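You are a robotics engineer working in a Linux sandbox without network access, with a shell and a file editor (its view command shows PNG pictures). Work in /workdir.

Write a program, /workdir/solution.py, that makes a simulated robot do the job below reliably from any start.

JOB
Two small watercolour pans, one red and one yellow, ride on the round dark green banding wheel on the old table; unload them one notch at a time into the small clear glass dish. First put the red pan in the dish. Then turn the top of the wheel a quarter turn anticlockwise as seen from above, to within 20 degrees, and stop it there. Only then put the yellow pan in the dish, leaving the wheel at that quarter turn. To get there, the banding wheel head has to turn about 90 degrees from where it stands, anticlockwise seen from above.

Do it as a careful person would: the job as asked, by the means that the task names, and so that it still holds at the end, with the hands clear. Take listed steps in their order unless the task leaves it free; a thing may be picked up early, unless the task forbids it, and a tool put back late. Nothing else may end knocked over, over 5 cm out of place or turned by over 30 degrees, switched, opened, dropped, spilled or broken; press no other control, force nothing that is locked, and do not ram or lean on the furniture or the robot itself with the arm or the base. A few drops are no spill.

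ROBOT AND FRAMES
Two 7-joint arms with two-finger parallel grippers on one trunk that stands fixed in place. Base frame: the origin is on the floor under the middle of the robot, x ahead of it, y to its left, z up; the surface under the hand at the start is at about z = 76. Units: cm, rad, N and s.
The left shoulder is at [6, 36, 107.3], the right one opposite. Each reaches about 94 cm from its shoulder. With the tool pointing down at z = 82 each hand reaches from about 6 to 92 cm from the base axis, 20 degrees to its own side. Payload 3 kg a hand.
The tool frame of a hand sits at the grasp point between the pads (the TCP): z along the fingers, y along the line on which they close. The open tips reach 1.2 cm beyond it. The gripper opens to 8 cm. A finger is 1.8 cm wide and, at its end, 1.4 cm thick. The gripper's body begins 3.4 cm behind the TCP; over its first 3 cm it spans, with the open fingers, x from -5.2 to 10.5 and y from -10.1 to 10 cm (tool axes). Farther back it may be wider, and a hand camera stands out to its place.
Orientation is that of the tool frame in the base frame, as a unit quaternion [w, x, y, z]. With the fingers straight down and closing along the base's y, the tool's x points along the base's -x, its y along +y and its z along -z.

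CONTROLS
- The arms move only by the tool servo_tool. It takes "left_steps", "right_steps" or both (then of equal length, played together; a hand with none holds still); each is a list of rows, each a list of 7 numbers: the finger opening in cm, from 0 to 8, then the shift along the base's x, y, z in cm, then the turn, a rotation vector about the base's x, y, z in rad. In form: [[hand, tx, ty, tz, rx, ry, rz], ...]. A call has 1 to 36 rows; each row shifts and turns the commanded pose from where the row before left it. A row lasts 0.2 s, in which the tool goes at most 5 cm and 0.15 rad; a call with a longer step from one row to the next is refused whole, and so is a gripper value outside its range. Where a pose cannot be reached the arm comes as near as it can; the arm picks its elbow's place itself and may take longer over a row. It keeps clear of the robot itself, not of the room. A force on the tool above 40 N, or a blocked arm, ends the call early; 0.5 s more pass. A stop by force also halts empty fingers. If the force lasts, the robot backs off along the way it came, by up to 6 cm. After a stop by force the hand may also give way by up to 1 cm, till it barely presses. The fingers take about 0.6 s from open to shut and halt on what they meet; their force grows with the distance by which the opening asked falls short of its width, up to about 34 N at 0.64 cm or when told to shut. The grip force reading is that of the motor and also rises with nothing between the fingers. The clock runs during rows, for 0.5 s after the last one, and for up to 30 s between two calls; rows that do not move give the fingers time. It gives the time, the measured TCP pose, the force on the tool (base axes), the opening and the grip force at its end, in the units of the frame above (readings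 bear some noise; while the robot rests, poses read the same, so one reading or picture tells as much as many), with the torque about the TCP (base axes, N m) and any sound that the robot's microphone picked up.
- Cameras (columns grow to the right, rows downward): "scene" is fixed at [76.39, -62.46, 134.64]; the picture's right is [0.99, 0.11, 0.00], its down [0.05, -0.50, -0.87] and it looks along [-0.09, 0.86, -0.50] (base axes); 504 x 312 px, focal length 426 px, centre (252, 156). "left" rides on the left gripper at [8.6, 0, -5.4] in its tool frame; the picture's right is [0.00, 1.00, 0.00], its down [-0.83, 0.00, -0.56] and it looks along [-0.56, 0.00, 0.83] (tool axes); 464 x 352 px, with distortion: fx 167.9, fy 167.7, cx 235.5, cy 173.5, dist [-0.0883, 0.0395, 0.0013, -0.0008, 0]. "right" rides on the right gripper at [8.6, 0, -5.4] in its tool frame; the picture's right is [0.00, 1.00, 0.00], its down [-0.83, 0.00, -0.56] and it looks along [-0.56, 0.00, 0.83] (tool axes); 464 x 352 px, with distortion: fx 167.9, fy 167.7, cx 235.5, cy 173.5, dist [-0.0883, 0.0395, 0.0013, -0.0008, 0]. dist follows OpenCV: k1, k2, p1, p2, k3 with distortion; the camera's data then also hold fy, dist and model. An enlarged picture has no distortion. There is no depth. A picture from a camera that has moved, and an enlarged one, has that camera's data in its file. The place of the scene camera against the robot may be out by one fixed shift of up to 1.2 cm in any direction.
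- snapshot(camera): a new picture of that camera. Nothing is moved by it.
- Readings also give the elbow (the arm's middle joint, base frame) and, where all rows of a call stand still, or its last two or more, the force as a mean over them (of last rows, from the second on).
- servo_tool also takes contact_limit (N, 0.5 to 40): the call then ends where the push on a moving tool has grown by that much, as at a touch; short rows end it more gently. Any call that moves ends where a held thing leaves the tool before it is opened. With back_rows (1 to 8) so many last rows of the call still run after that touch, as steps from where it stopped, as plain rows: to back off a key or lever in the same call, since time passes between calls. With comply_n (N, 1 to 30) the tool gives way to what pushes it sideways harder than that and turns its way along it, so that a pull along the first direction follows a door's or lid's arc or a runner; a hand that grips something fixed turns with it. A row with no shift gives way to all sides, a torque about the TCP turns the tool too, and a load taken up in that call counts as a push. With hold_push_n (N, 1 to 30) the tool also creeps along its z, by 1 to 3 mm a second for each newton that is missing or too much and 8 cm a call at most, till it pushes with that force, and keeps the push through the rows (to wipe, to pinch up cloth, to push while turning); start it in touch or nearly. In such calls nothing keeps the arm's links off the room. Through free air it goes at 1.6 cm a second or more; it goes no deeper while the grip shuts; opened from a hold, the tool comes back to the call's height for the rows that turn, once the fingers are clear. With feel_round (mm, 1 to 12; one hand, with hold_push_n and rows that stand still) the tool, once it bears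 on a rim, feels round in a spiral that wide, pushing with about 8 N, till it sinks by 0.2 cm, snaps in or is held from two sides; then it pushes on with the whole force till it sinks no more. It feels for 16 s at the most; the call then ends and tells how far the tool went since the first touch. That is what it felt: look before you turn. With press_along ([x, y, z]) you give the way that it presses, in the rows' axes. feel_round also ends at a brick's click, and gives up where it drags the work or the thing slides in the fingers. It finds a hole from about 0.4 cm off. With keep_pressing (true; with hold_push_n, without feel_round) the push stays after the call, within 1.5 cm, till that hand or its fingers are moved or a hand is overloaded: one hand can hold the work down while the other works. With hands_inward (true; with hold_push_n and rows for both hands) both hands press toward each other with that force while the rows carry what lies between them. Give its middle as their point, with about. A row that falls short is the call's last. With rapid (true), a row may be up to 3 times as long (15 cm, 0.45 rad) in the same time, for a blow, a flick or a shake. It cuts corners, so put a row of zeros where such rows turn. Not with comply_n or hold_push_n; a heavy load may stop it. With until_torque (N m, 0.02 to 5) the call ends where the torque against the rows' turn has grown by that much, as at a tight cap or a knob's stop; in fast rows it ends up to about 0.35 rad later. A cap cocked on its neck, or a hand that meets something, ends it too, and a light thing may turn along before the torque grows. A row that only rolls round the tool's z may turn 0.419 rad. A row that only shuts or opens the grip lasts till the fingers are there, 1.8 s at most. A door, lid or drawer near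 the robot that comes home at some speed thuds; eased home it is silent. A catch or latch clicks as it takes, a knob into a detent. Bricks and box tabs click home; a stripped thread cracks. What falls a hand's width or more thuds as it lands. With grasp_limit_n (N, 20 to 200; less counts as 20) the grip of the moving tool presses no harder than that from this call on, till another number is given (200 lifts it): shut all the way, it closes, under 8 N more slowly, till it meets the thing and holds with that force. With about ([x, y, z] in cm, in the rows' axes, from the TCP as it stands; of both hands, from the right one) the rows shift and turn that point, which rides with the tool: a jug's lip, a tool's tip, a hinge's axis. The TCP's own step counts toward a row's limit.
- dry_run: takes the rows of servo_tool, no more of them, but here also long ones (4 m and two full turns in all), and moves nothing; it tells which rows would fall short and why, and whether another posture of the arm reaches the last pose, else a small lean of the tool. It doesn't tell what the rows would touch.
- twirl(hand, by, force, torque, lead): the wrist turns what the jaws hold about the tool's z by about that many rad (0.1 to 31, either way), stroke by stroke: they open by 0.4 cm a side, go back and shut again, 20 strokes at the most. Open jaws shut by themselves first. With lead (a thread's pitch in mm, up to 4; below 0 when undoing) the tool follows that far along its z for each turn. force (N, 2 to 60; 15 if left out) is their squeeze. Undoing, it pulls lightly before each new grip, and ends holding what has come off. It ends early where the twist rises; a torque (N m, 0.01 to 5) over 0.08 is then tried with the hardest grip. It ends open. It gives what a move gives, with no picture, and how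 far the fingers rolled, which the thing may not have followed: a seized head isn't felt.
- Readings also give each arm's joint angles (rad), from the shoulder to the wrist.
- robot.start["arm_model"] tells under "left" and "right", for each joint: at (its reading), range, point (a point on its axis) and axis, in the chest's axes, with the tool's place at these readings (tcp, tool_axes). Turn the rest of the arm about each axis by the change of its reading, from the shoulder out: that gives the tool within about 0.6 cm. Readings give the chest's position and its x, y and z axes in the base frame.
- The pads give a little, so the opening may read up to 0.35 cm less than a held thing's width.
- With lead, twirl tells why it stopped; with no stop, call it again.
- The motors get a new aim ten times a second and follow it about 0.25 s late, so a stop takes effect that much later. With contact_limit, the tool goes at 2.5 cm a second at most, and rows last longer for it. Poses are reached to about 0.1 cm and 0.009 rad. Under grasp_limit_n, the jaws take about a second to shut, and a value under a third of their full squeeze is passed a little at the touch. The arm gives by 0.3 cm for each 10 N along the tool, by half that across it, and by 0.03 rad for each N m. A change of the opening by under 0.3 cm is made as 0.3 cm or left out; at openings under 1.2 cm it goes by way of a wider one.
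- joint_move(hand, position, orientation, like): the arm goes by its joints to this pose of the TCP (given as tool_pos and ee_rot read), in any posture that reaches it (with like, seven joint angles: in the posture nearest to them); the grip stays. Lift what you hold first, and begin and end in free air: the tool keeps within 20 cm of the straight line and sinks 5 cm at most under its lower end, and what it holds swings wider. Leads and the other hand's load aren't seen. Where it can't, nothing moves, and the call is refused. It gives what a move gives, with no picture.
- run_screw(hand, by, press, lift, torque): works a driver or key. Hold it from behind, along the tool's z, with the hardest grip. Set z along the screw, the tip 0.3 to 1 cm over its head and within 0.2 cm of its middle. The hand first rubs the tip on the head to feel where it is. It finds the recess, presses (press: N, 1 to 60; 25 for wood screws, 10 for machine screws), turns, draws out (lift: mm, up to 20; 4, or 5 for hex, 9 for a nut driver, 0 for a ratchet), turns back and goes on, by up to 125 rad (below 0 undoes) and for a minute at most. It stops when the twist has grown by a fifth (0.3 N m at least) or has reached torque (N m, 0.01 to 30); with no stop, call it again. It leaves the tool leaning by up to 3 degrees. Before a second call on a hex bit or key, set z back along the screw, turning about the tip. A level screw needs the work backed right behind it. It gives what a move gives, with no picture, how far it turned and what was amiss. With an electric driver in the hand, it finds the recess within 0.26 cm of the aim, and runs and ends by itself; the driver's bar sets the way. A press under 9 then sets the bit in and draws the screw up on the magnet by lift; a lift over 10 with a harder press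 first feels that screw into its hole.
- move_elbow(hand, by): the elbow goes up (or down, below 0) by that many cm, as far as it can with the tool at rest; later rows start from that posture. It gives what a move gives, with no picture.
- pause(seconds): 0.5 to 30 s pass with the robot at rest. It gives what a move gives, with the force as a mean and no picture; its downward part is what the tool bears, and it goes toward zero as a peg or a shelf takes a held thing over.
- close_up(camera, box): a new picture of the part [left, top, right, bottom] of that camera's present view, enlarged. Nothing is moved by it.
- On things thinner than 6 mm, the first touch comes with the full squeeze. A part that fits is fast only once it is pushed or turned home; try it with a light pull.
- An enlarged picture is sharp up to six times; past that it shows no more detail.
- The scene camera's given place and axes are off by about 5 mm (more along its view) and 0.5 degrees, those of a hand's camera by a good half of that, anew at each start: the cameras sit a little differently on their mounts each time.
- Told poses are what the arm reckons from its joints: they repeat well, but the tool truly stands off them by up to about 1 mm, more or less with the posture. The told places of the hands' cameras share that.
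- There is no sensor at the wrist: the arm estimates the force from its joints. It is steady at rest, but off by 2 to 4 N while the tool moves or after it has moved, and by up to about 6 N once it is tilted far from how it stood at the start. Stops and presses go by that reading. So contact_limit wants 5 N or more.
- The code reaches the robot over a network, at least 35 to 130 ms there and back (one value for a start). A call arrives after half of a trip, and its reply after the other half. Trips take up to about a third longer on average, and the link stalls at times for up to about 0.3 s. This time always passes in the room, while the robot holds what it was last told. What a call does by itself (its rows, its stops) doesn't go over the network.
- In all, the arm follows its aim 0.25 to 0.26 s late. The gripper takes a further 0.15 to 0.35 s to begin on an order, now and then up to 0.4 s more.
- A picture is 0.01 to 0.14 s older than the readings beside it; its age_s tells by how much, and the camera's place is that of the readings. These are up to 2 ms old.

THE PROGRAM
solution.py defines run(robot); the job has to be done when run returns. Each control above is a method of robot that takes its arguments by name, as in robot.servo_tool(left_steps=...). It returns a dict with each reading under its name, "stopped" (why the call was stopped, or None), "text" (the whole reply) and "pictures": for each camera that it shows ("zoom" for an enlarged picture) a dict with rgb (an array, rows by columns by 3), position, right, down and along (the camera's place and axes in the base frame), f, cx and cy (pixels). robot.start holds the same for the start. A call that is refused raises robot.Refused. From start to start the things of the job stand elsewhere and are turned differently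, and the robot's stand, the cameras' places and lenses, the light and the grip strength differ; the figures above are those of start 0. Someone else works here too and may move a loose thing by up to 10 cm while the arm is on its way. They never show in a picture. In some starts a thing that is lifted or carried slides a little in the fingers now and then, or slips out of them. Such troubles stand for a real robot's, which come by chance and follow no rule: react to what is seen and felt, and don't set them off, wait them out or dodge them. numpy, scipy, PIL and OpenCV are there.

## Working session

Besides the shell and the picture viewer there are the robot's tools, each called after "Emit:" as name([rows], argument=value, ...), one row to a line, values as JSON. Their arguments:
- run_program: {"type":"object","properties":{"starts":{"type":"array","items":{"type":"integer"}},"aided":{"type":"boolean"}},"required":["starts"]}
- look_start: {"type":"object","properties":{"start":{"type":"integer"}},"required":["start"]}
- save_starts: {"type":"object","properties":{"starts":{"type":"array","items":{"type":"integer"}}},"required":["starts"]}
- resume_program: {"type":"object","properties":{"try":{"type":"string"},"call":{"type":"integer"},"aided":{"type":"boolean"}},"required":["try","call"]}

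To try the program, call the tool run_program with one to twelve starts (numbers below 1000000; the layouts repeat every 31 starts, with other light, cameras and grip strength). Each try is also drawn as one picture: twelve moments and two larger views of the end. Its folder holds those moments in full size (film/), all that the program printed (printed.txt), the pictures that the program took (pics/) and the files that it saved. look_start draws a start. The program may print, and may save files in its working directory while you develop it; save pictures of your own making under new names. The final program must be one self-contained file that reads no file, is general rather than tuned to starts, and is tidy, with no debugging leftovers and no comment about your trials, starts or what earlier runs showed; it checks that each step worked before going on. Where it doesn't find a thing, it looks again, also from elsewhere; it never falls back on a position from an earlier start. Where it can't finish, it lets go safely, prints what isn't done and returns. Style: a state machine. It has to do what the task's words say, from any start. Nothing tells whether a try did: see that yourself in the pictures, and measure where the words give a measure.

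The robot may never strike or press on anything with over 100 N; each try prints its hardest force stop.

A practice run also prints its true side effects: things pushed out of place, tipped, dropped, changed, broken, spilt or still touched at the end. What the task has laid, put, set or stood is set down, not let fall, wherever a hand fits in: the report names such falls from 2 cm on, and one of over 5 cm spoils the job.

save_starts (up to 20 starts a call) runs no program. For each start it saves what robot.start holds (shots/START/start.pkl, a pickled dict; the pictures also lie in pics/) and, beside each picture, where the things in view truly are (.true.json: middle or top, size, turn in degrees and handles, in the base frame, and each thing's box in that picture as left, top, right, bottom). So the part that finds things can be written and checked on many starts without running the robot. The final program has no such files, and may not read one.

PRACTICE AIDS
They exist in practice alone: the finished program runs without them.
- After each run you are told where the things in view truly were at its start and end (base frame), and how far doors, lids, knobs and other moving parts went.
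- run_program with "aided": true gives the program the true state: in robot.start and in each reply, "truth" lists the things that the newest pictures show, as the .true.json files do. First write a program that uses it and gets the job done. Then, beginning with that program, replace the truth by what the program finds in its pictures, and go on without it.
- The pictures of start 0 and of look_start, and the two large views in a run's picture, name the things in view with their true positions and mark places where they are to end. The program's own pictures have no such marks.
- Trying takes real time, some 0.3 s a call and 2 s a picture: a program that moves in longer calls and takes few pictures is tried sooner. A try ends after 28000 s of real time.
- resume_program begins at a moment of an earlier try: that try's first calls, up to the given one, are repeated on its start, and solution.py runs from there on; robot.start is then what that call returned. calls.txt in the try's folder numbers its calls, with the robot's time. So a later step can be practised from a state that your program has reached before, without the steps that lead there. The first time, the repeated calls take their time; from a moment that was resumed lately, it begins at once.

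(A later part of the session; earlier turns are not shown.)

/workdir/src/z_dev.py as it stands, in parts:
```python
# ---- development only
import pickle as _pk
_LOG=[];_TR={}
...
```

Emit:
run_program(starts=[0,1,2,3,5,6,7,8], aided=true)

```text
start 0: the program ran to its end; ended at 171 s after 86 calls; force stops 0; side effects: none; picture: runs/008_start0/film.png
truly, at the start (base frame, cm): watercolour pan middle [84.7, 7.7, 85.5], turned 163.0 degrees; small glass dish middle [84.2, -3.6, 78.1], turned 37.0 degrees; banding wheel head middle [87.0, 13.0, 84.3], turned to 0.0 degrees (shut 0.0, open 360.0); watercolour pan middle [87.0, 18.4, 85.5], turned 174.0 degrees; dried flower bunch middle [99.1, -25.1, 99.9], turned 180.0 degrees; grey urn middle [98.1, -25.0, 89.7], turned 180.0 degrees
truly, at the end (base frame, cm): watercolour pan middle [85.0, -2.3, 77.1], turned 143.0 degrees; small glass dish middle [84.2, -3.6, 78.1], turned 38.0 degrees; banding wheel head middle [87.0, 13.0, 84.3], turned to 88.0 degrees (shut 0.0, open 360.0); watercolour pan middle [83.3, -4.0, 77.7], turned -131.0 degrees; paper strip middle [36.0, -69.8, 80.0], its own corners [[48.9, -65.3, 80.1], [22.9, -65.8, 80.1], [23.0, -74.3, 80.1], [49.0, -73.8, 80.0]], 100% lying open
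truly, parts that move: banding wheel head turns from 0 (shut) to 360 (open) degrees: 0 at the start, -1.4 to 88.5 on the way, 88 at the end; far table drawer slides from 0 (shut) to 312 (open) mm: 0 at the start, 0 to 0 on the way, 0 at the end; near table drawer slides from 0 (shut) to 312 (open) mm: 0 at the start, 0 to 0 on the way, 0 at the end
.54] w 2.71 F [0.5, 0.6, -0.2]  
STATE locate yellow turned 88.0 wheel [87. 13.] dish [84.2 -3.6] pan (array([81.6, 13.2]), -8, 85.0, 0.0)
  mv l 128.0 [63.65, 3.03, 93.95] w 2.71 F [0.6, -0.4, -1.8]  
  PIC 12 [('pan', [85.0, -2.3, 77.1], 143.0, 0), ('dish', [84.2, -3.6, 78.1], 38.0, 0), ('head', [87.0, 13.0, 84.3], 88.0, None), ('pan', [69.0, -0.1, 76.5], -120.0, 0)]
STATE grasp yellow turned 88.0 wheel [87. 13.] dish [84.2 -3.6] pan (array([69. , -0.1]), -30, 76.0, 0.0)
  mv l 132.5 [41.95, 35.99, 107.97] w 2.71 F [1.0, 0.1, -1.3]  
  mv r 137.1 [69.03, -0.15, 89.5] w 5.02 F [-0.4, 1.4, 0.3]  
  mv r 138.8 [69.02, -0.04, 81.64] w 5.02 F [0.5, 1.1, 1.2]  
  PIC 13 [('pan', [85.0, -2.3, 77.1], 143.0, 0), ('dish', [84.2, -3.6, 78.1], 38.0, 0), ('head', [87.0, 13.0, 84.3], 88.0, None), ('pan', [69.0, -0.1, 76.5], -120.0, 0)]
  mv r 141.4 [69.0, -0.14, 78.15] w 5.02 F [1.8, 1.4, -0.1]  
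  mv r 143.3 [69.04, -0.18, 77.62] w 5.02 F [-0.4, 1.1, -0.7]  
  mv r 144.5 [69.04, -0.18, 77.63] w 3.11 F [-0.3, 0.6, -0.2]  
  mv r 146.2 [69.0, -0.11, 79.11] w 3.11 F [0.8, 1.7, -0.8]  
  mv r 148.8 [68.99, -0.13, 89.52] w 3.11 F [0.3, 1.1, 0.7]  
STATE carry yellow turned 88.0 wheel [87. 13.] dish [84.2 -3.6] pan (array([69. , -0.1]), -30, 76.0, 0.0)
  mv r 151.9 [83.9, -3.75, 89.5] w 3.11 F [0.7, 1.7, -0.2]  
  PIC 14 [('pan', [85.0, -2.3, 77.1], 143.0, 0), ('dish', [84.2, -3.6, 78.1], 38.0, 0), ('head', [87.0, 13.0, 84.3], 88.0, None), ('pan', [84.0, -3.7, 88.4], -147.0, 0)]
  mv r 153.2 [83.98, -3.72, 87.04] w 3.11 F [-0.6, 0.4, 0.2]  
  mv r 157.3 [83.79, -3.72, 79.64] w 3.11 F [0.2, 1.2, -0.4]  
  mv r 158.3 [83.91, -3.68, 79.28] w 3.11 F [1.3, 1.0, 0.5]  
  mv r 159.4 [83.9, -3.65, 79.29] w 3.71 F [0.9, 1.4, 0.7]  
  mv r 161.3 [83.88, -3.65, 82.26] w 3.71 F [0.7, 1.1, -1.1]  
  mv r 163.5 [83.92, -3.64, 89.46] w 3.71 F [0.2, -0.3, 0.5]  
STATE confirm yellow turned 88.0 wheel [87. 13.] dish [84.2 -3.6] pan (array([69. , -0.1]), -30, 76.0, 0.0)
  mv r 164.9 [81.35, -4.78, 89.56] w 7.01 F [-0.4, 0.3, -0.8]  
  PIC 15 [('pan', [85.0, -2.3, 77.1], 143.0, 0), ('dish', [84.2, -3.6, 78.1], 38.0, 0), ('head', [87.0, 13.0, 84.3], 88.0, None), ('pan', [83.3, -4.0, 77.7], -131.0, 36)]
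STATE finish yellow turned 88.0 wheel [87. 13.] dish [84.2 -3.6] pan (array([69. , -0.1]), -30, 76.0, 0.0)
  mv r 166.7 [81.34, -4.74, 93.47] w 7.01 F [0.6, 1.4, 0.8]  
  mv r 170.7 [41.96, -36.0, 107.99] w 7.01 F [0.2, 0.4, -0.1]  
Both pans are in the dish; the wheel is turned by 88 degrees.

start 1: the program ran to its end; ended at 108 s after 51 calls; force stops 0; side effects: none; picture: runs/008_start1/film.png
truly, at the start (base frame, cm): watercolour pan middle [77.1, 8.7, 85.5], turned 152.0 degrees; small glass dish middle [71.6, -17.2, 78.1], turned 126.0 degrees; banding wheel head middle [82.0, 13.0, 84.3], turned to 0.0 degrees (shut 0.0, open 360.0); watercolour pan middle [85.5, 7.4, 85.5], turned 113.0 degrees; tall beaded vase middle [86.3, 39.0, 97.5], turned 180.0 degrees; terracotta vase middle [79.8, 53.0, 95.3], turned 180.0 degrees; dried flower bunch middle [94.1, -25.1, 99.9], turned 180.0 degrees; banding wheel middle [82.0, 13.0, 79.1], turned 180.0 degrees; grey urn middle [93.1, -25.0, 89.7], turned 180.0 degrees; slim vase middle [74.4, 61.5, 88.2], turned 180.0 degrees
truly, at the end (base frame, cm): watercolour pan middle [73.1, -16.9, 77.1], turned 106.0 degrees; small glass dish middle [71.6, -17.2, 78.1], turned 126.0 degrees; banding wheel head middle [82.0, 13.0, 84.3], turned to 88.5 degrees (shut 0.0, open 360.0); watercolour pan middle [71.6, -17.0, 78.1], turned 141.0 degrees; terracotta vase middle [79.8, 53.0, 95.3], turned 180.0 degrees
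truly, parts that move: banding wheel head turns from 0 (shut) to 360 (open) degrees: 0 at the start, -0.9 to 89.2 on the way, 88.5 at the end
 89.35] w 0.0 F [0.7, -1.6, -0.4]  
  mv l 71.3 [77.91, 14.24, 99.0] w 8.0 F [-0.3, -1.4, 0.0]  
  PIC 8 [('pan', [73.1, -16.9, 77.1], 106.0, 0), ('dish', [71.6, -17.2, 78.1], 126.0, 0), ('head', [82.0, 13.0, 84.3], 88.4, None), ('pan', [87.7, 16.3, 85.5], -159.0, 0)]
STATE turn red turned 88.0 wheel [82. 13.] dish [ 71.6 -17.2] pan (array([77.1,  8.7]), 242, 85.0, 0.0)
STATE grasp yellow turned 88.0 wheel [82. 13.] dish [ 71.6 -17.2] pan (array([87.7, 16.3]), -69, 85.0, 0.0)
  mv l 74.2 [87.65, 16.27, 90.72] w 4.99 F [0.4, -1.9, 1.6]  
  PIC 9 [('pan', [73.1, -16.9, 77.1], 106.0, 0), ('dish', [71.6, -17.2, 78.1], 126.0, 0), ('head', [82.0, 13.0, 84.3], 88.4, None), ('pan', [87.7, 16.3, 85.5], -159.0, 0)]
  mv l 77.0 [87.76, 16.31, 87.06] w 4.99 F [-0.2, -0.3, 1.2]  
  mv l 78.0 [87.77, 16.3, 86.61] w 4.99 F [1.0, -0.9, 0.6]  
  mv l 79.7 [87.71, 16.3, 86.73] w 3.1 F [1.3, -0.5, 2.3]  
  mv l 81.5 [87.67, 16.29, 88.17] w 3.1 F [0.0, 0.2, 0.5]  
  mv l 82.3 [87.65, 16.32, 89.41] w 3.1 F [-0.3, -1.3, 0.7]  
STATE carry yellow turned 88.0 wheel [82. 13.] dish [ 71.6 -17.2] pan (array([87.7, 16.3]), -69, 85.0, 0.0)
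  mv l 87.7 [71.7, -17.28, 89.54] w 3.07 F [0.9, -0.9, 1.2]  
  PIC 10 [('pan', [73.1, -16.9, 77.1], 106.0, 0), ('dish', [71.6, -17.2, 78.1], 126.0, 0), ('head', [82.0, 13.0, 84.3], 88.5, None), ('pan', [71.7, -17.1, 88.1], 141.0, 0)]
  mv l 89.1 [71.67, -17.19, 86.95] w 3.07 F [0.9, -1.0, 1.3]  
  mv l 93.3 [71.59, -17.24, 79.91] w 3.07 F [2.2, -1.9, 0.1]  
  mv l 95.6 [71.63, -17.17, 79.56] w 3.07 F [1.2, -1.1, 3.2] stopped in row 6 (left hand): the force on the tool changed by as much as was asked; the commanded pose now li 
  mv l 96.8 [71.62, -17.16, 79.52] w 3.68 F [1.3, -1.1, 2.0]  
  mv l 98.7 [71.6, -17.15, 82.51] w 3.68 F [-0.1, -1.3, 0.3]  
  mv l 100.9 [71.55, -17.14, 89.55] w 3.68 F [0.1, -2.2, 1.0]  
STATE confirm yellow turned 88.0 wheel [82. 13.] dish [ 71.6 -17.2] pan (array([87.7, 16.3]), -69, 85.0, 0.0)
  mv l 101.9 [69.29, -15.26, 89.46] w 6.96 F [1.9, -1.4, 2.3]  
  PIC 11 [('pan', [73.1, -16.9, 77.1], 106.0, 0), ('dish', [71.6, -17.2, 78.1], 126.0, 0), ('head', [82.0, 13.0, 84.3], 88.5, None), ('pan', [71.6, -17.0, 78.1], 141.0, 0)]
STATE finish yellow turned 88.0 wheel [82. 13.] dish [ 71.6 -17.2] pan (array([87.7, 16.3]), -69, 85.0, 0.0)
  mv l 103.8 [69.27, -15.26, 93.54] w 6.96 F [0.8, -0.3, -0.9]  
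  mv l 107.9 [42.07, 35.96, 107.92] w 6.96 F [2.0, -1.8, 1.0]  
Both pans are in the dish; the wheel is turned by 88 degrees.

start 2: the program crashed; ended at 0 s after 1 calls; force stops 0; side effects: none; picture: runs/008_start2/film.png
truly, at the start (base frame, cm): watercolour pan middle [84.9, 8.9, 85.5], turned -115.0 degrees; small glass dish middle [68.8, -16.4, 78.1], turned 78.0 degrees; banding wheel head middle [87.0, 8.0, 84.3], turned to 0.0 degrees (shut 0.0, open 360.0); watercolour pan middle [91.6, 7.7, 85.5], turned -172.0 degrees; terracotta vase middle [84.8, 48.0, 95.3], turned 180.0 degrees; dried flower bunch middle [99.1, -30.1, 99.9], turned 180.0 degrees; tall beaded vase middle [91.3, 34.0, 97.5], turned 180.0 degrees; grey urn middle [98.1, -30.0, 89.7], turned 180.0 degrees; slim vase middle [79.4, 56.5, 88.2], turned 180.0 degrees
truly, at the end (base frame, cm): watercolour pan middle [84.9, 8.9, 85.5], turned -115.0 degrees; small glass dish middle [68.8, -16.4, 78.1], turned 78.0 degrees; banding wheel head middle [87.0, 8.0, 84.3], turned to 0.0 degrees (shut 0.0, open 360.0); watercolour pan middle [91.6, 7.7, 85.5], turned -172.0 degrees; terracotta vase middle [84.8, 48.0, 95.3], turned 180.0 degrees; dried flower bunch middle [99.1, -30.1, 99.9], turned 180.0 degrees; tall beaded vase middle [91.3, 34.0, 97.5], turned 180.0 degrees; grey urn middle [98.1, -30.0, 89.7], turned 180.0 degrees; slim vase middle [79.4, 56.5, 88.2], turned 180.0 degrees
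truly, parts that move: banding wheel head turns from 0 (shut) to 360 (open) degrees: 0 at the start, 0 to 0 on the way, 0 at the end
ish None pan None
STATE locate red turned 0.0 wheel [87.  8.] dish [ 68.8 -16.4] pan None
Traceback (most recent call last):
  File "solution.py", line 780, in run
    try: job.run()
         ~~~~~~~^^
  File "solution.py", line 456, in run
    state = getattr(self, state)()
  File "solution.py", line 778, in w
    spy.state=n;print('STATE',n,job.colour,'turned',round(np.degrees(job.turned),1),'wheel',None if job.wheel is None else np.round(job.wheel,2),'dish',None if job.dish is None else np.round(job.dish,2),'pan',job.pan and (np.round(job.pan.xy,2),round(np.degrees(job.pan.yaw)),job.pan.base,round(job.pan.score,2)));return f()
                                                                                                                                                                                                                                                                                                                                 ~^^
  File "solution.py", line 575, in locate
    self.inspect_wheel()
    ~~~~~~~~~~~~~~~~~~^^
  File "solution.py", line 485, in inspect_wheel
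    self.use(self.left)
    ~~~~~~~~^^^^^^^^^^^
  File "solution.py", line 465, in use
    (self.right if arm is self.left else self.left).park()
    ~~~~~~~~~~~~~~~~~~~~~~~~~~~~~~~~~~~~~~~~~~~~~~~~~~~~^^
  File "solution.py", line 405, in park
    self.move(spot, tool_axes(0), 4.0)
    ~~~~~~~~~^^^^^^^^^^^^^^^^^^^^^^^^^
  File "solution.py", line 378, in move
    return self.servo([(shift * share, turn * share) for share in shares / shares.sum()], **options)
           ~~~~~~~~~~^^^^^^^^^^^^^^^^^^^^^^^^^^^^^^^^^^^^^^^^^^^^^^^^^^^^^^^^^^^^^^^^^^^^^^^^^^^^^^^
  File "solution.py", line 364, in servo
    self.reading = self.robot.servo_tool(**{self.name + "_steps": steps[first:first + 36]},
                   ~~~~~~~~~~~~~~~~~~~~~^^^^^^^^^^^^^^^^^^^^^^^^^^^^^^^^^^^^^^^^^^^^^^^^^^^
  File "solution.py", line 765, in g
    r=f(**k)
Refused: 8.02 is not a number from 0 to 8

start 3: the program ran to its end; ended at 123 s after 52 calls; force stops 0; side effects: none; picture: runs/008_start3/film.png
truly, at the start (base frame, cm): watercolour pan middle [76.6, 12.5, 85.5], turned 159.0 degrees; small glass dish middle [64.3, -3.3, 78.1], turned -178.0 degrees; banding wheel head middle [82.0, 13.0, 84.3], turned to 0.0 degrees (shut 0.0, open 360.0); watercolour pan middle [79.0, 17.6, 85.5], turned -157.0 degrees; dried flower bunch middle [94.1, -25.1, 99.9], turned 180.0 degrees; grey urn middle [93.1, -25.0, 89.7], turned 180.0 degrees; tall beaded vase middle [86.3, 39.0, 97.5], turned 180.0 degrees; terracotta vase middle [79.8, 53.0, 95.3], turned 180.0 degrees; slim vase middle [74.4, 61.5, 88.2], turned 180.0 degrees; far table drawer middle [74.5, -7.5, 67.7], slid to 0.0 (shut 0.0, open 31.2); banding wheel middle [82.0, 13.0, 79.1], turned 180.0 degrees
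truly, at the end (base frame, cm): watercolour pan middle [66.0, -3.4, 77.1], turned 88.0 degrees; small glass dish middle [64.4, -3.4, 78.1], turned -178.0 degrees; banding wheel head middle [82.0, 13.0, 84.3], turned to 88.5 degrees (shut 0.0, open 360.0); watercolour pan middle [62.7, -3.3, 77.1], turned -90.0 degrees; terracotta vase middle [79.8, 53.0, 95.3], turned 180.0 degrees
truly, parts that move: banding wheel head turns from 0 (shut) to 360 (open) degrees: 0 at the start, -0.5 to 89 on the way, 88.5 at the end; far table drawer slides from 0 (shut) to 312 (open) mm: 0 at the start, 0 to 0 on the way, 0 at the end; near table drawer slides from 0 (shut) to 312 (open) mm: 0 at the start, 0 to 0 on the way, 0 at the end

  mv l 70.1 [75.08, 13.34, 86.19] w 0.0 F [1.2, 0.5, 7.2]  
  mv l 72.3 [74.88, 13.35, 89.2] w 0.0 F [0.4, 1.2, 0.0]  
  mv l 73.6 [74.91, 13.39, 89.46] w 7.94 F [0.4, 0.4, -0.3]  
  mv l 76.2 [77.86, 14.26, 99.01] w 7.94 F [0.6, 1.7, -0.7]  
  PIC 8 [('pan', [65.8, -3.4, 77.1], 88.0, 0), ('dish', [64.4, -3.4, 78.1], -178.0, 0), ('head', [82.0, 13.0, 84.3], 88.5, None), ('pan', [77.3, 10.1, 85.5], -69.0, 0)]
STATE turn red turned 88.0 wheel [82. 13.] dish [64.4 -3.4] pan (array([76.6, 12.5]), 249, 85.0, 0.0)
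STATE grasp yellow turned 88.0 wheel [82. 13.] dish [64.4 -3.4] pan (array([77.3, 10.1]), 21, 85.0, 0.0)
  mv l 86.8 [77.33, 10.05, 90.57] w 3.95 F [0.0, 1.5, 0.1]  
  PIC 9 [('pan', [65.8, -3.4, 77.1], 88.0, 0), ('dish', [64.4, -3.4, 78.1], -178.0, 0), ('head', [82.0, 13.0, 84.3], 88.5, None), ('pan', [77.3, 10.1, 85.5], -69.0, 0)]
  mv l 89.5 [77.32, 10.15, 87.13] w 3.95 F [1.7, 0.9, 0.4]  
  mv l 91.3 [77.37, 10.08, 86.63] w 3.95 F [1.8, 0.8, 0.9]  
  mv l 92.5 [77.37, 10.08, 86.64] w 2.09 F [1.7, 0.8, 1.0]  
  mv l 94.3 [77.36, 10.07, 88.12] w 2.09 F [1.5, 0.6, -1.1]  
  mv l 95.0 [77.35, 10.1, 89.54] w 2.09 F [1.4, 1.0, -0.4]  
STATE carry yellow turned 88.0 wheel [82. 13.] dish [64.4 -3.4] pan (array([77.3, 10.1]), 21, 85.0, 0.0)
  mv l 100.6 [62.97, -3.47, 89.53] w 2.09 F [1.0, 1.1, -0.3]  
  PIC 10 [('pan', [65.8, -3.4, 77.1], 88.0, 0), ('dish', [64.4, -3.4, 78.1], -178.0, 0), ('head', [82.0, 13.0, 84.3], 88.5, None), ('pan', [62.6, -3.5, 88.5], -94.0, 20)]
  mv l 103.8 [63.08, -3.44, 87.05] w 2.09 F [0.1, 0.3, 1.2]  
  mv l 108.2 [63.12, -3.46, 79.19] w 2.09 F [0.9, 1.0, -0.1]  
  mv l 109.1 [63.02, -3.47, 78.69] w 2.09 F [0.2, 1.1, 0.3]  
  mv l 110.6 [63.02, -3.47, 78.69] w 2.69 F [0.1, 1.0, 0.4]  
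  mv l 112.6 [63.0, -3.47, 81.68] w 2.69 F [0.6, 0.3, -0.9]  
  mv l 115.0 [63.05, -3.5, 89.59] w 2.69 F [0.3, 0.7, -1.9]  
STATE confirm yellow turned 88.0 wheel [82. 13.] dish [64.4 -3.4] pan (array([77.3, 10.1]), 21, 85.0, 0.0)
  mv l 117.1 [61.85, -1.63, 89.44] w 7.0 F [1.3, -0.2, 0.3]  
  PIC 11 [('pan', [66.0, -3.4, 77.1], 88.0, 0), ('dish', [64.4, -3.4, 78.1], -178.0, 0), ('head', [82.0, 13.0, 84.3], 88.5, None), ('pan', [62.7, -3.3, 77.1], -90.0, 0)]
STATE finish yellow turned 88.0 wheel [82. 13.] dish [64.4 -3.4] pan (array([77.3, 10.1]), 21, 85.0, 0.0)
  mv l 119.0 [61.82, -1.67, 93.48] w 7.0 F [1.2, 1.8, -0.7]  
  mv l 122.8 [42.05, 36.04, 108.09] w 7.0 F [0.8, -0.6, 0.3]  
Both pans are in the dish; the wheel is turned by 88 degrees.

start 5: the program ran to its end; ended at 250 s after 138 calls; force stops 0; side effects: none; picture: runs/008_start5/film.png
truly, at the start (base frame, cm): watercolour pan middle [81.3, 4.5, 85.5], turned -104.0 degrees; small glass dish middle [65.7, -12.3, 78.1], turned -146.0 degrees; banding wheel head middle [87.0, 8.0, 84.3], turned to 0.0 degrees (shut 0.0, open 360.0); watercolour pan middle [84.7, 13.4, 85.5], turned 91.0 degrees; terracotta vase middle [84.8, 48.0, 95.3], turned 180.0 degrees; tall beaded vase middle [91.3, 34.0, 97.5], turned 180.0 degrees; slim vase middle [79.4, 56.5, 88.2], turned 180.0 degrees
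truly, at the end (base frame, cm): watercolour pan middle [67.0, -12.9, 77.1], turned -109.0 degrees; small glass dish middle [65.7, -12.3, 78.1], turned -146.0 degrees; banding wheel head middle [87.0, 8.0, 84.3], turned to 108.2 degrees (shut 0.0, open 360.0); watercolour pan middle [88.2, 2.1, 85.5], turned -162.0 degrees
truly, parts that move: banding wheel head turns from 0 (shut) to 360 (open) degrees: 0 at the start, 0 to 110.9 on the way, 108.2 at the end; near table drawer slides from 0 (shut) to 312 (open) mm: 0 at the start, 0 to 0 on the way, 0 at the end
an (array([88.3,  2.1]), -71, 85.0, 0.0)
  mv l 215.9 [82.85, 9.48, 99.01] w 7.96 F [-1.3, 0.0, 0.4]  
  PIC 28 [('pan', [67.0, -12.9, 77.1], -109.0, 0), ('dish', [65.7, -12.3, 78.1], -146.0, 0), ('head', [87.0, 8.0, 84.3], 108.0, None), ('pan', [88.3, 2.1, 85.5], -161.0, 0)]
STATE grasp yellow turned 89.1 wheel [87.  8.] dish [ 65.7 -12.3] pan (array([88.3,  2.1]), -71, 85.0, 0.0)
  mv l 220.8 [88.29, 2.02, 90.77] w 5.65 F [-0.4, 0.3, -0.1]  
  PIC 29 [('pan', [67.0, -12.9, 77.1], -109.0, 0), ('dish', [65.7, -12.3, 78.1], -146.0, 0), ('head', [87.0, 8.0, 84.3], 108.0, None), ('pan', [88.3, 2.1, 85.5], -161.0, 0)]
  mv l 223.7 [88.33, 2.09, 87.27] w 5.65 F [-2.5, -0.5, 1.5]  
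  mv l 225.5 [88.3, 2.12, 86.77] w 5.65 F [-2.3, -0.8, 0.8]  
  mv l 226.8 [88.3, 2.12, 86.78] w 3.74 F [-2.3, -0.8, 0.7]  
  mv l 228.0 [88.3, 2.12, 86.78] w 5.65 F [-2.4, -0.7, 0.7]  
  mv l 229.0 [88.33, 2.16, 89.52] w 5.65 F [-1.7, -1.0, -0.1]  
STATE locate yellow turned 89.1 wheel [87.  8.] dish [ 65.7 -12.3] pan (array([88.3,  2.1]), -71, 85.0, 0.0)
  mv l 231.2 [82.92, 9.42, 98.95] w 7.96 F [-0.9, 0.2, -0.1]  
  PIC 30 [('pan', [67.0, -12.9, 77.1], -109.0, 0), ('dish', [65.7, -12.3, 78.1], -146.0, 0), ('head', [87.0, 8.0, 84.3], 108.0, None), ('pan', [88.3, 2.1, 85.5], -161.0, 0)]
STATE grasp yellow turned 89.1 wheel [87.  8.] dish [ 65.7 -12.3] pan (array([88.3,  2.1]), -71, 85.0, 0.0)
  mv l 236.4 [88.31, 2.06, 90.73] w 5.65 F [-2.1, -0.4, 0.7]  
  PIC 31 [('pan', [67.0, -12.9, 77.1], -109.0, 0), ('dish', [65.7, -12.3, 78.1], -146.0, 0), ('head', [87.0, 8.0, 84.3], 108.0, None), ('pan', [88.3, 2.1, 85.5], -161.0, 0)]
  mv l 239.2 [88.34, 2.14, 87.23] w 5.65 F [-0.9, -1.2, 0.4]  
  mv l 240.2 [88.2, 2.03, 86.74] w 5.65 F [-0.4, -0.2, 0.4]  
  mv l 241.9 [88.23, 2.09, 86.78] w 3.74 F [-2.0, -0.3, 1.3]  
  mv l 243.0 [88.23, 2.09, 86.78] w 5.65 F [-1.9, -0.3, 1.0]  
  mv l 244.0 [88.25, 2.11, 89.51] w 5.65 F [-1.8, -0.1, 0.0]  
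STATE locate yellow turned 89.1 wheel [87.  8.] dish [ 65.7 -12.3] pan (array([88.3,  2.1]), -71, 85.0, 0.0)
  mv l 246.2 [82.85, 9.4, 98.96] w 7.99 F [-0.6, 0.2, 0.0]  
  PIC 32 [('pan', [67.0, -12.9, 77.1], -109.0, 0), ('dish', [65.7, -12.3, 78.1], -146.0, 0), ('head', [87.0, 8.0, 84.3], 108.2, None), ('pan', [88.2, 2.1, 85.5], -162.0, 0)]
STATE give_up yellow turned 88.1 wheel [87.  8.] dish [ 65.7 -12.3] pan (array([88.2,  2.1]), -72, 85.0, 0.0)
  mv l 250.2 [42.0, 35.95, 108.01] w 7.99 F [-1.1, 0.2, -1.4]  
Not finished: too many attempts to grasp.

start 6: the program ran to its end; ended at 96 s after 48 calls; force stops 0; side effects: none; picture: runs/008_start6/film.png
truly, at the start (base frame, cm): watercolour pan middle [80.4, 6.5, 85.5], turned 90.0 degrees; small glass dish middle [73.9, -16.8, 78.1], turned 107.0 degrees; banding wheel head middle [87.0, 8.0, 84.3], turned to 0.0 degrees (shut 0.0, open 360.0); watercolour pan middle [88.2, 5.0, 85.5], turned 44.0 degrees; dried flower bunch middle [99.1, -30.1, 99.9], turned 180.0 degrees; terracotta vase middle [84.8, 48.0, 95.3], turned -180.0 degrees; tall beaded vase middle [91.3, 34.0, 97.5], turned -180.0 degrees; grey urn middle [98.1, -30.0, 89.7], turned -180.0 degrees; slim vase middle [79.4, 56.5, 88.2], turned -180.0 degrees
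truly, at the end (base frame, cm): watercolour pan middle [75.1, -17.7, 77.1], turned 52.0 degrees; small glass dish middle [73.9, -16.8, 78.1], turned 108.0 degrees; banding wheel head middle [87.0, 8.0, 84.3], turned to 89.6 degrees (shut 0.0, open 360.0); watercolour pan middle [72.5, -15.8, 77.1], turned 143.0 degrees
truly, parts that move: banding wheel head turns from 0 (shut) to 360 (open) degrees: 0 at the start, -0.6 to 90.2 on the way, 89.6 at the end
.33, 86.27] w 0.0 F [1.0, -0.2, 8.3]  
  mv l 53.7 [80.7, 4.96, 86.25] w 0.0 F [1.4, 0.2, 7.1]  
  mv l 56.0 [80.6, 4.96, 89.25] w 0.0 F [2.5, -1.4, -0.9]  
  mv l 58.6 [82.93, 9.41, 99.04] w 8.0 F [1.0, -1.5, -0.4]  
  PIC 8 [('pan', [75.1, -17.7, 77.1], 52.0, 0), ('dish', [73.9, -16.8, 78.1], 107.0, 0), ('head', [87.0, 8.0, 84.3], 89.6, None), ('pan', [90.0, 9.2, 85.5], 133.0, 0)]
STATE turn red turned 89.0 wheel [87.  8.] dish [ 73.9 -16.8] pan (array([80.4,  6.5]), 180, 85.0, 0.0)
STATE grasp yellow turned 89.0 wheel [87.  8.] dish [ 73.9 -16.8] pan (array([90. ,  9.2]), 223, 85.0, 0.0)
  mv l 61.5 [89.96, 9.22, 90.59] w 5.0 F [2.1, -3.0, -0.3]  
  PIC 9 [('pan', [75.1, -17.7, 77.1], 52.0, 0), ('dish', [73.9, -16.8, 78.1], 107.0, 0), ('head', [87.0, 8.0, 84.3], 89.6, None), ('pan', [90.0, 9.2, 85.5], 133.0, 0)]
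  mv l 64.3 [90.0, 9.21, 87.32] w 5.0 F [0.8, -3.0, -2.1]  
  mv l 66.1 [90.01, 9.22, 86.75] w 5.0 F [1.7, -3.9, -1.3]  
  mv l 67.7 [90.01, 9.23, 86.76] w 3.12 F [1.6, -3.8, -1.2]  
  mv l 69.6 [90.05, 9.24, 88.21] w 3.12 F [0.9, -2.5, -1.6]  
  mv l 70.4 [89.99, 9.22, 89.47] w 3.12 F [1.4, -2.6, -1.2]  
STATE carry yellow turned 89.0 wheel [87.  8.] dish [ 73.9 -16.8] pan (array([90. ,  9.2]), 223, 85.0, 0.0)
  mv l 75.0 [73.03, -16.16, 89.52] w 3.12 F [1.4, 0.4, -0.8]  
  PIC 10 [('pan', [75.1, -17.7, 77.1], 52.0, 0), ('dish', [73.9, -16.8, 78.1], 107.0, 0), ('head', [87.0, 8.0, 84.3], 89.6, None), ('pan', [72.8, -16.0, 88.3], 142.0, 12)]
  mv l 76.3 [72.93, -16.02, 87.03] w 3.12 F [2.6, -1.4, -0.4]  
  mv l 80.5 [72.91, -15.98, 79.5] w 3.12 F [0.8, -1.3, 0.4]  
  mv l 81.6 [72.89, -16.03, 79.02] w 3.12 F [1.3, -2.0, -0.8]  
  mv l 83.3 [72.89, -16.05, 79.1] w 3.76 F [0.5, -1.1, -0.8]  
  mv l 85.3 [72.95, -16.05, 82.03] w 3.76 F [2.7, -1.6, 0.1]  
  mv l 87.6 [72.93, -16.06, 89.45] w 3.76 F [1.2, -2.2, -0.3]  
STATE confirm yellow turned 89.0 wheel [87.  8.] dish [ 73.9 -16.8] pan (array([90. ,  9.2]), 223, 85.0, 0.0)
  mv l 89.2 [71.45, -14.91, 89.53] w 6.96 F [1.8, -0.6, -0.4]  
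  PIC 11 [('pan', [75.1, -17.7, 77.1], 52.0, 0), ('dish', [73.9, -16.8, 78.1], 108.0, 0), ('head', [87.0, 8.0, 84.3], 89.6, None), ('pan', [72.5, -15.8, 77.1], 143.0, 0)]
STATE finish yellow turned 89.0 wheel [87.  8.] dish [ 73.9 -16.8] pan (array([90. ,  9.2]), 223, 85.0, 0.0)
  mv l 91.1 [71.41, -14.9, 93.53] w 6.96 F [2.9, -0.3, -1.3]  
  mv l 95.6 [42.05, 35.96, 107.95] w 6.96 F [0.5, -0.9, -0.5]  
Both pans are in the dish; the wheel is turned by 89 degrees.

start 7: the program ran to its end; ended at 111 s after 53 calls; force stops 0; side effects: none; picture: runs/008_start7/film.png
truly, at the start (base frame, cm): watercolour pan middle [79.8, 8.1, 85.5], turned -32.0 degrees; small glass dish middle [64.6, -12.0, 78.1], turned 148.0 degrees; banding wheel head middle [82.0, 13.0, 84.3], turned to 0.0 degrees (shut 0.0, open 360.0); watercolour pan middle [81.7, 16.7, 85.5], turned -111.0 degrees; dried flower bunch middle [94.1, -25.1, 99.9], turned 180.0 degrees; tall beaded vase middle [86.3, 39.0, 97.5], turned 180.0 degrees; terracotta vase middle [79.8, 53.0, 95.3], turned 180.0 degrees; grey urn middle [93.1, -25.0, 89.7], turned 180.0 degrees; slim vase middle [74.4, 61.5, 88.2], turned 180.0 degrees
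truly, at the end (base frame, cm): watercolour pan middle [65.4, -12.5, 77.1], turned -19.0 degrees; small glass dish middle [64.5, -12.1, 78.1], turned 149.0 degrees; banding wheel head middle [82.0, 13.0, 84.3], turned to 88.5 degrees (shut 0.0, open 360.0); watercolour pan middle [63.6, -11.9, 77.7], turned -19.0 degrees; terracotta vase middle [79.8, 53.0, 95.3], turned 180.0 degrees
truly, parts that move: banding wheel head turns from 0 (shut) to 360 (open) degrees: 0 at the start, -0.6 to 90.1 on the way, 88.5 at the end; far table drawer slides from 0 (shut) to 312 (open) mm: 0 at the start, 0 to 0 on the way, 0 at the end; near table drawer slides from 0 (shut) to 312 (open) mm: 0 at the start, 0 to 0 on the way, 0 at the end
.0 F [0.1, 1.7, 6.1]  
  mv l 65.1 [76.36, 8.7, 89.17] w 0.0 F [-0.1, 1.8, -1.7]  
  mv l 66.4 [76.33, 8.7, 89.54] w 7.99 F [0.0, 0.9, -1.8]  
  mv l 68.9 [77.93, 14.24, 98.97] w 7.99 F [-1.5, 0.7, -0.4]  
  PIC 10 [('pan', [65.5, -12.3, 77.1], -20.0, 0), ('dish', [64.6, -12.0, 78.1], 148.0, 0), ('head', [82.0, 13.0, 84.3], 88.5, None), ('pan', [78.3, 12.8, 85.5], -22.0, 0)]
STATE turn red turned 89.0 wheel [82. 13.] dish [ 64.6 -12. ] pan (array([85.6,  9.5]), 57, 85.0, 0.0)
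STATE grasp yellow turned 89.0 wheel [82. 13.] dish [ 64.6 -12. ] pan (array([78.3, 12.8]), 68, 85.0, 0.0)
  mv l 75.3 [78.24, 12.84, 90.47] w 5.0 F [-0.4, 1.1, -0.2]  
  PIC 11 [('pan', [65.5, -12.3, 77.1], -20.0, 0), ('dish', [64.6, -12.0, 78.1], 148.0, 0), ('head', [82.0, 13.0, 84.3], 88.5, None), ('pan', [78.3, 12.8, 85.5], -22.0, 0)]
  mv l 78.2 [78.34, 12.8, 86.92] w 5.0 F [-0.6, 2.4, -0.4]  
  mv l 79.1 [78.31, 12.81, 86.44] w 5.0 F [-0.1, 2.0, -0.2]  
  mv l 80.2 [78.31, 12.8, 86.44] w 3.13 F [-0.2, 2.0, -0.2]  
  mv l 82.0 [78.34, 12.78, 87.96] w 3.13 F [-0.5, 0.8, -1.9]  
  mv l 82.9 [78.35, 12.79, 89.54] w 3.13 F [1.6, -1.1, -0.4]  
STATE carry yellow turned 89.0 wheel [82. 13.] dish [ 64.6 -12. ] pan (array([78.3, 12.8]), 68, 85.0, 0.0)
  mv l 88.9 [63.69, -11.83, 89.5] w 3.13 F [-0.6, 2.2, 1.6]  
  PIC 12 [('pan', [65.5, -12.3, 77.1], -20.0, 0), ('dish', [64.6, -12.0, 78.1], 148.0, 0), ('head', [82.0, 13.0, 84.3], 88.5, None), ('pan', [63.9, -11.9, 88.6], -19.0, 16)]
  mv l 91.8 [63.77, -11.9, 86.99] w 3.13 F [1.3, 1.4, 0.7]  
  mv l 96.1 [63.82, -11.93, 79.37] w 3.13 F [-0.9, 0.3, 1.5]  
  mv l 97.9 [63.77, -11.88, 78.9] w 3.13 F [-0.2, 0.5, 3.0]  
  mv l 99.0 [63.77, -11.89, 78.9] w 3.71 F [-0.2, 0.5, 2.7]  
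  mv l 101.0 [63.77, -11.89, 81.88] w 3.71 F [0.0, 1.9, -0.8]  
  mv l 103.3 [63.73, -11.89, 89.5] w 3.71 F [-0.7, 0.7, -1.4]  
STATE confirm yellow turned 89.0 wheel [82. 13.] dish [ 64.6 -12. ] pan (array([78.3, 12.8]), 68, 85.0, 0.0)
  mv l 105.3 [62.31, -10.01, 89.48] w 7.02 F [0.2, 1.1, -0.1]  
  PIC 13 [('pan', [65.4, -12.5, 77.1], -19.0, 0), ('dish', [64.5, -12.1, 78.1], 149.0, 0), ('head', [82.0, 13.0, 84.3], 88.5, None), ('pan', [63.6, -11.9, 77.7], -19.0, 36)]
STATE finish yellow turned 89.0 wheel [82. 13.] dish [ 64.5 -12.1] pan (array([78.3, 12.8]), 68, 85.0, 0.0)
  mv l 107.1 [62.25, -10.04, 93.48] w 7.02 F [-1.0, 1.3, -1.8]  
  mv l 111.0 [42.04, 36.02, 108.05] w 7.02 F [-0.7, -0.3, -1.9]  
Both pans are in the dish; the wheel is turned by 89 degrees.

start 8: the program ran to its end; ended at 110 s after 52 calls; force stops 0; side effects: none; picture: runs/008_start8/film.png
truly, at the start (base frame, cm): watercolour pan middle [77.2, 13.0, 85.5], turned -90.0 degrees; small glass dish middle [60.5, -11.0, 78.1], turned 115.0 degrees; banding wheel head middle [82.0, 13.0, 84.3], turned to 0.0 degrees (shut 0.0, open 360.0); watercolour pan middle [84.7, 9.4, 85.5], turned 106.0 degrees; dried flower bunch middle [94.1, -25.1, 99.9], turned 180.0 degrees; tall beaded vase middle [86.3, 39.0, 97.5], turned 180.0 degrees; grey urn middle [93.1, -25.0, 89.7], turned 180.0 degrees; terracotta vase middle [79.8, 53.0, 95.3], turned 180.0 degrees; banding wheel middle [82.0, 13.0, 79.1], turned 180.0 degrees; wide saucer middle [94.5, -25.0, 77.4], turned 180.0 degrees
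truly, at the end (base frame, cm): watercolour pan middle [61.3, -12.6, 77.1], turned -152.0 degrees; small glass dish middle [60.5, -11.1, 78.1], turned 115.0 degrees; banding wheel head middle [82.0, 13.0, 84.3], turned to 89.3 degrees (shut 0.0, open 360.0); watercolour pan middle [60.0, -10.2, 77.1], turned 120.0 degrees; terracotta vase middle [79.8, 53.0, 95.3], turned 180.0 degrees
truly, parts that move: banding wheel head turns from 0 (shut) to 360 (open) degrees: 0 at the start, -0.2 to 89.9 on the way, 89.3 at the end
.0 F [0.9, 1.7, 7.6]  
  mv l 62.6 [75.85, 9.78, 86.21] w 0.0 F [-2.8, -0.1, 6.9]  
  mv l 64.7 [75.8, 9.77, 89.22] w 0.0 F [0.5, -2.6, 0.6]  
  mv l 67.3 [77.84, 14.3, 99.01] w 7.96 F [0.7, 0.7, 0.9]  
  PIC 10 [('pan', [61.3, -12.6, 77.1], -152.0, 0), ('dish', [60.5, -11.1, 78.1], 115.0, 0), ('head', [82.0, 13.0, 84.3], 89.3, None), ('pan', [85.6, 15.6, 85.5], -164.0, 0)]
STATE turn red turned 90.0 wheel [82. 13.] dish [ 60.5 -11.1] pan (array([83. , 16.7]), 5, 85.0, 0.0)
STATE grasp yellow turned 90.0 wheel [82. 13.] dish [ 60.5 -11.1] pan (array([85.6, 15.6]), -74, 85.0, 0.0)
  mv l 73.3 [85.63, 15.54, 90.6] w 4.97 F [-0.4, -0.9, 0.0]  
  PIC 11 [('pan', [61.3, -12.6, 77.1], -152.0, 0), ('dish', [60.5, -11.1, 78.1], 115.0, 0), ('head', [82.0, 13.0, 84.3], 89.3, None), ('pan', [85.6, 15.6, 85.5], -164.0, 0)]
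  mv l 76.1 [85.63, 15.62, 86.98] w 4.97 F [-1.2, -2.2, -0.5]  
  mv l 77.1 [85.65, 15.63, 86.65] w 4.97 F [-0.1, -2.2, -0.5]  
  mv l 78.8 [85.61, 15.6, 86.58] w 3.1 F [0.1, -1.7, -1.7]  
  mv l 80.5 [85.62, 15.58, 88.12] w 3.1 F [0.6, -0.3, -0.9]  
  mv l 81.3 [85.61, 15.61, 89.4] w 3.1 F [1.8, -1.9, -0.4]  
STATE carry yellow turned 90.0 wheel [82. 13.] dish [ 60.5 -11.1] pan (array([85.6, 15.6]), -74, 85.0, 0.0)
  mv l 88.2 [59.99, -9.95, 89.46] w 3.1 F [1.4, -1.1, 1.8]  
  PIC 12 [('pan', [61.3, -12.6, 77.1], -152.0, 0), ('dish', [60.5, -11.1, 78.1], 115.0, 0), ('head', [82.0, 13.0, 84.3], 89.3, None), ('pan', [59.9, -10.0, 88.5], 119.0, 4)]
  mv l 91.5 [59.93, -9.97, 87.05] w 3.1 F [0.6, -1.3, 2.6]  
  mv l 95.8 [59.94, -10.01, 78.99] w 3.1 F [-1.2, -1.2, -0.2]  
  mv l 96.8 [59.95, -9.98, 78.63] w 3.1 F [-0.3, -2.4, 0.2]  
  mv l 98.0 [59.94, -9.99, 78.64] w 3.71 F [0.2, -1.7, 0.7]  
  mv l 99.9 [59.94, -9.96, 81.68] w 3.71 F [-0.3, -1.9, 0.2]  
  mv l 102.3 [59.93, -9.99, 89.52] w 3.71 F [0.3, -0.1, 0.2]  
STATE confirm yellow turned 90.0 wheel [82. 13.] dish [ 60.5 -11.1] pan (array([85.6, 15.6]), -74, 85.0, 0.0)
  mv l 104.1 [58.14, -9.04, 89.55] w 6.98 F [-0.1, -1.0, 1.1]  
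  PIC 13 [('pan', [61.3, -12.6, 77.1], -152.0, 0), ('dish', [60.5, -11.1, 78.1], 115.0, 0), ('head', [82.0, 13.0, 84.3], 89.3, None), ('pan', [60.0, -10.2, 77.1], 120.0, 0)]
STATE finish yellow turned 90.0 wheel [82. 13.] dish [ 60.5 -11.1] pan (array([85.6, 15.6]), -74, 85.0, 0.0)
  mv l 105.9 [58.17, -9.02, 93.52] w 6.98 F [-0.6, -2.9, 0.9]  
  mv l 109.7 [41.96, 36.0, 107.88] w 6.98 F [-1.3, -1.9, 0.5]  
Both pans are in the dish; the wheel is turned by 90 degrees.
```

```bash
cd /workdir; ls runs
```

```text
003_start0
004_start0
005_start0
006_start29
007_start13
008_start0
008_start1
008_start2
008_start3
008_start5
008_start6
008_start7
008_start8
```

```bash
cd /workdir; sed -i 's/^import pickle as _pk/import pickle as _pk, builtins as _bi\n_F=open("log.txt","w")\ndef print(*a):\n    _bi.print(*a,file=_F,flush=True)\n    if isinstance(a[0],str) and not a[0].startswith((" ","STATE")): _bi.print(*a)/' src/z_dev.py
f(){ sed -e "s/('dish', \[[^]]*\], [-0-9.]*, 0), //; s/('head', \[[^]]*\], \([-0-9.]*\), None)/W \1/; s/wheel \[.*//; s/ F \[.*\]//" | cut -c1-150; }
echo 5; sed -n 1,14p runs/008_start5/printed.txt | f;echo ...; grep -A14 "STATE turn" runs/008_start5/printed.txt | head -38| f; echo 7;  sed -n 1,14p runs/008_start7/printed.txt | f; echo 8;  sed -n 1,13p runs/008_start8/printed.txt | f; grep -h "stopped\|slip" runs/008_*/printed.txt | grep -v "as much as"
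```

```text
5
  PIC 2 [('pan', [81.3, 4.5, 85.5], -104.0, 0), W 0.0, ('pan', [84.7, 13.4, 85.5], 91.0, 0)]
STATE survey red turned 0.0 wheel None dish None pan None
STATE locate red turned 0.0 
  mv r 2.2 [42.06, -36.0, 107.96] w 7.99  
  mv l 5.8 [82.88, 9.44, 98.96] w 7.99  
  PIC 3 [('pan', [81.3, 4.5, 85.5], -104.0, 0), W 0.0, ('pan', [84.7, 13.4, 85.5], 91.0, 0)]
STATE grasp red turned 0.0 
  mv l 11.4 [81.28, 4.44, 90.53] w 4.0  
  PIC 4 [('pan', [81.3, 4.5, 85.5], -104.0, 0), W 0.0, ('pan', [84.7, 13.4, 85.5], 91.0, 0)]
  mv l 14.2 [81.32, 4.56, 87.09] w 4.0  
  mv l 16.0 [81.33, 4.58, 86.65] w 4.0  
  mv l 17.4 [81.34, 4.57, 86.56] w 2.12  
  mv l 19.2 [81.32, 4.6, 88.1] w 2.12  
  mv l 20.1 [81.33, 4.6, 89.48] w 2.12  
...
STATE turn red turned 0.0 
  mv l 47.3 [80.75, 10.84, 89.47] w 0.0  
  mv l 50.7 [80.6, 10.81, 86.87] w 0.0 stopped in row 13 (left hand): the force on the tool changed by as much as was asked; the commanded pose now l 
  mv l 52.1 [80.61, 10.88, 86.52] w 0.0  
  mv l 56.9 [84.19, 1.56, 86.53] w 0.0  
  mv l 59.1 [84.1, 1.55, 89.52] w 0.0  
  mv l 62.0 [82.93, 9.35, 99.08] w 7.96  
  PIC 8 [('pan', [67.0, -12.9, 77.1], -109.0, 0), W 107.9, ('pan', [88.3, 2.1, 85.5], -160.0, 0)]
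STATE turn red turned 90.1 
STATE grasp yellow turned 90.1 
  mv l 66.4 [88.32, 2.17, 90.64] w 5.69  
  PIC 9 [('pan', [67.0, -12.9, 77.1], -109.0, 0), W 107.9, ('pan', [88.3, 2.1, 85.5], -160.0, 0)]
  mv l 69.2 [88.3, 2.06, 87.37] w 5.69  
  mv l 71.0 [88.27, 2.1, 86.66] w 5.69  
  mv l 72.9 [88.31, 2.09, 86.68] w 3.74  
  mv l 73.9 [88.31, 2.09, 86.68] w 5.65  
  mv l 74.9 [88.28, 2.06, 89.5] w 5.65  
STATE locate yellow turned 90.1 
  mv l 77.1 [82.95, 9.5, 98.96] w 7.96  
  PIC 10 [('pan', [67.0, -12.9, 77.1], -109.0, 0), W 108.0, ('pan', [88.3, 2.1, 85.5], -160.0, 0)]
STATE grasp yellow turned 90.1 
  mv l 82.1 [88.28, 2.05, 90.81] w 5.65  
  PIC 11 [('pan', [67.0, -12.9, 77.1], -109.0, 0), W 108.0, ('pan', [88.3, 2.1, 85.5], -160.0, 0)]
7
  PIC 2 [('pan', [79.8, 8.1, 85.5], -32.0, 0), W 0.0, ('pan', [81.7, 16.7, 85.5], -111.0, 0)]
STATE survey red turned 0.0 wheel None dish None pan None
STATE locate red turned 0.0 
  mv r 2.5 [42.01, -35.99, 107.94] w 7.99  
  mv l 5.9 [77.92, 14.18, 99.09] w 7.99  
  PIC 3 [('pan', [79.8, 8.1, 85.5], -32.0, 0), W 0.0, ('pan', [81.7, 16.7, 85.5], -111.0, 0)]
STATE grasp red turned 0.0 
  mv l 12.1 [79.82, 8.14, 90.39] w 5.0  
  PIC 4 [('pan', [85.6, 9.5, 85.5], -33.0, 0), W 0.0, ('pan', [81.7, 16.7, 85.5], -111.0, 0)]
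STATE locate red turned 0.0 
  mv l 14.2 [77.87, 14.29, 99.07] w 7.99  
  PIC 5 [('pan', [85.6, 9.5, 85.5], -33.0, 0), W 0.0, ('pan', [81.7, 16.7, 85.5], -111.0, 0)]
STATE grasp red turned 0.0 
  mv l 17.8 [85.52, 9.42, 90.5] w 5.0  
8
  PIC 2 [('pan', [77.2, 13.0, 85.5], -90.0, 0), W 0.0, ('pan', [84.7, 9.4, 85.5], 106.0, 0)]
STATE survey red turned 0.0 wheel None dish None pan None
STATE locate red turned 0.0 
  mv r 2.4 [41.98, -36.01, 107.91] w 7.99  
  mv l 5.3 [77.86, 14.23, 99.06] w 7.99  
  PIC 3 [('pan', [77.2, 13.0, 85.5], -90.0, 0), W 0.0, ('pan', [84.7, 9.4, 85.5], 106.0, 0)]
STATE grasp red turned 0.0 
  mv l 10.9 [77.26, 12.98, 90.38] w 4.0  
  PIC 4 [('pan', [83.0, 16.7, 85.5], -85.0, 0), W -0.0, ('pan', [84.7, 9.4, 85.5], 106.0, 0)]
STATE locate red turned 0.0 
  mv l 12.9 [77.87, 14.24, 99.07] w 7.99  
  PIC 5 [('pan', [83.0, 16.7, 85.5], -85.0, 0), W -0.0, ('pan', [84.7, 9.4, 85.5], 106.0, 0)]
STATE grasp red turned 0.0 
```

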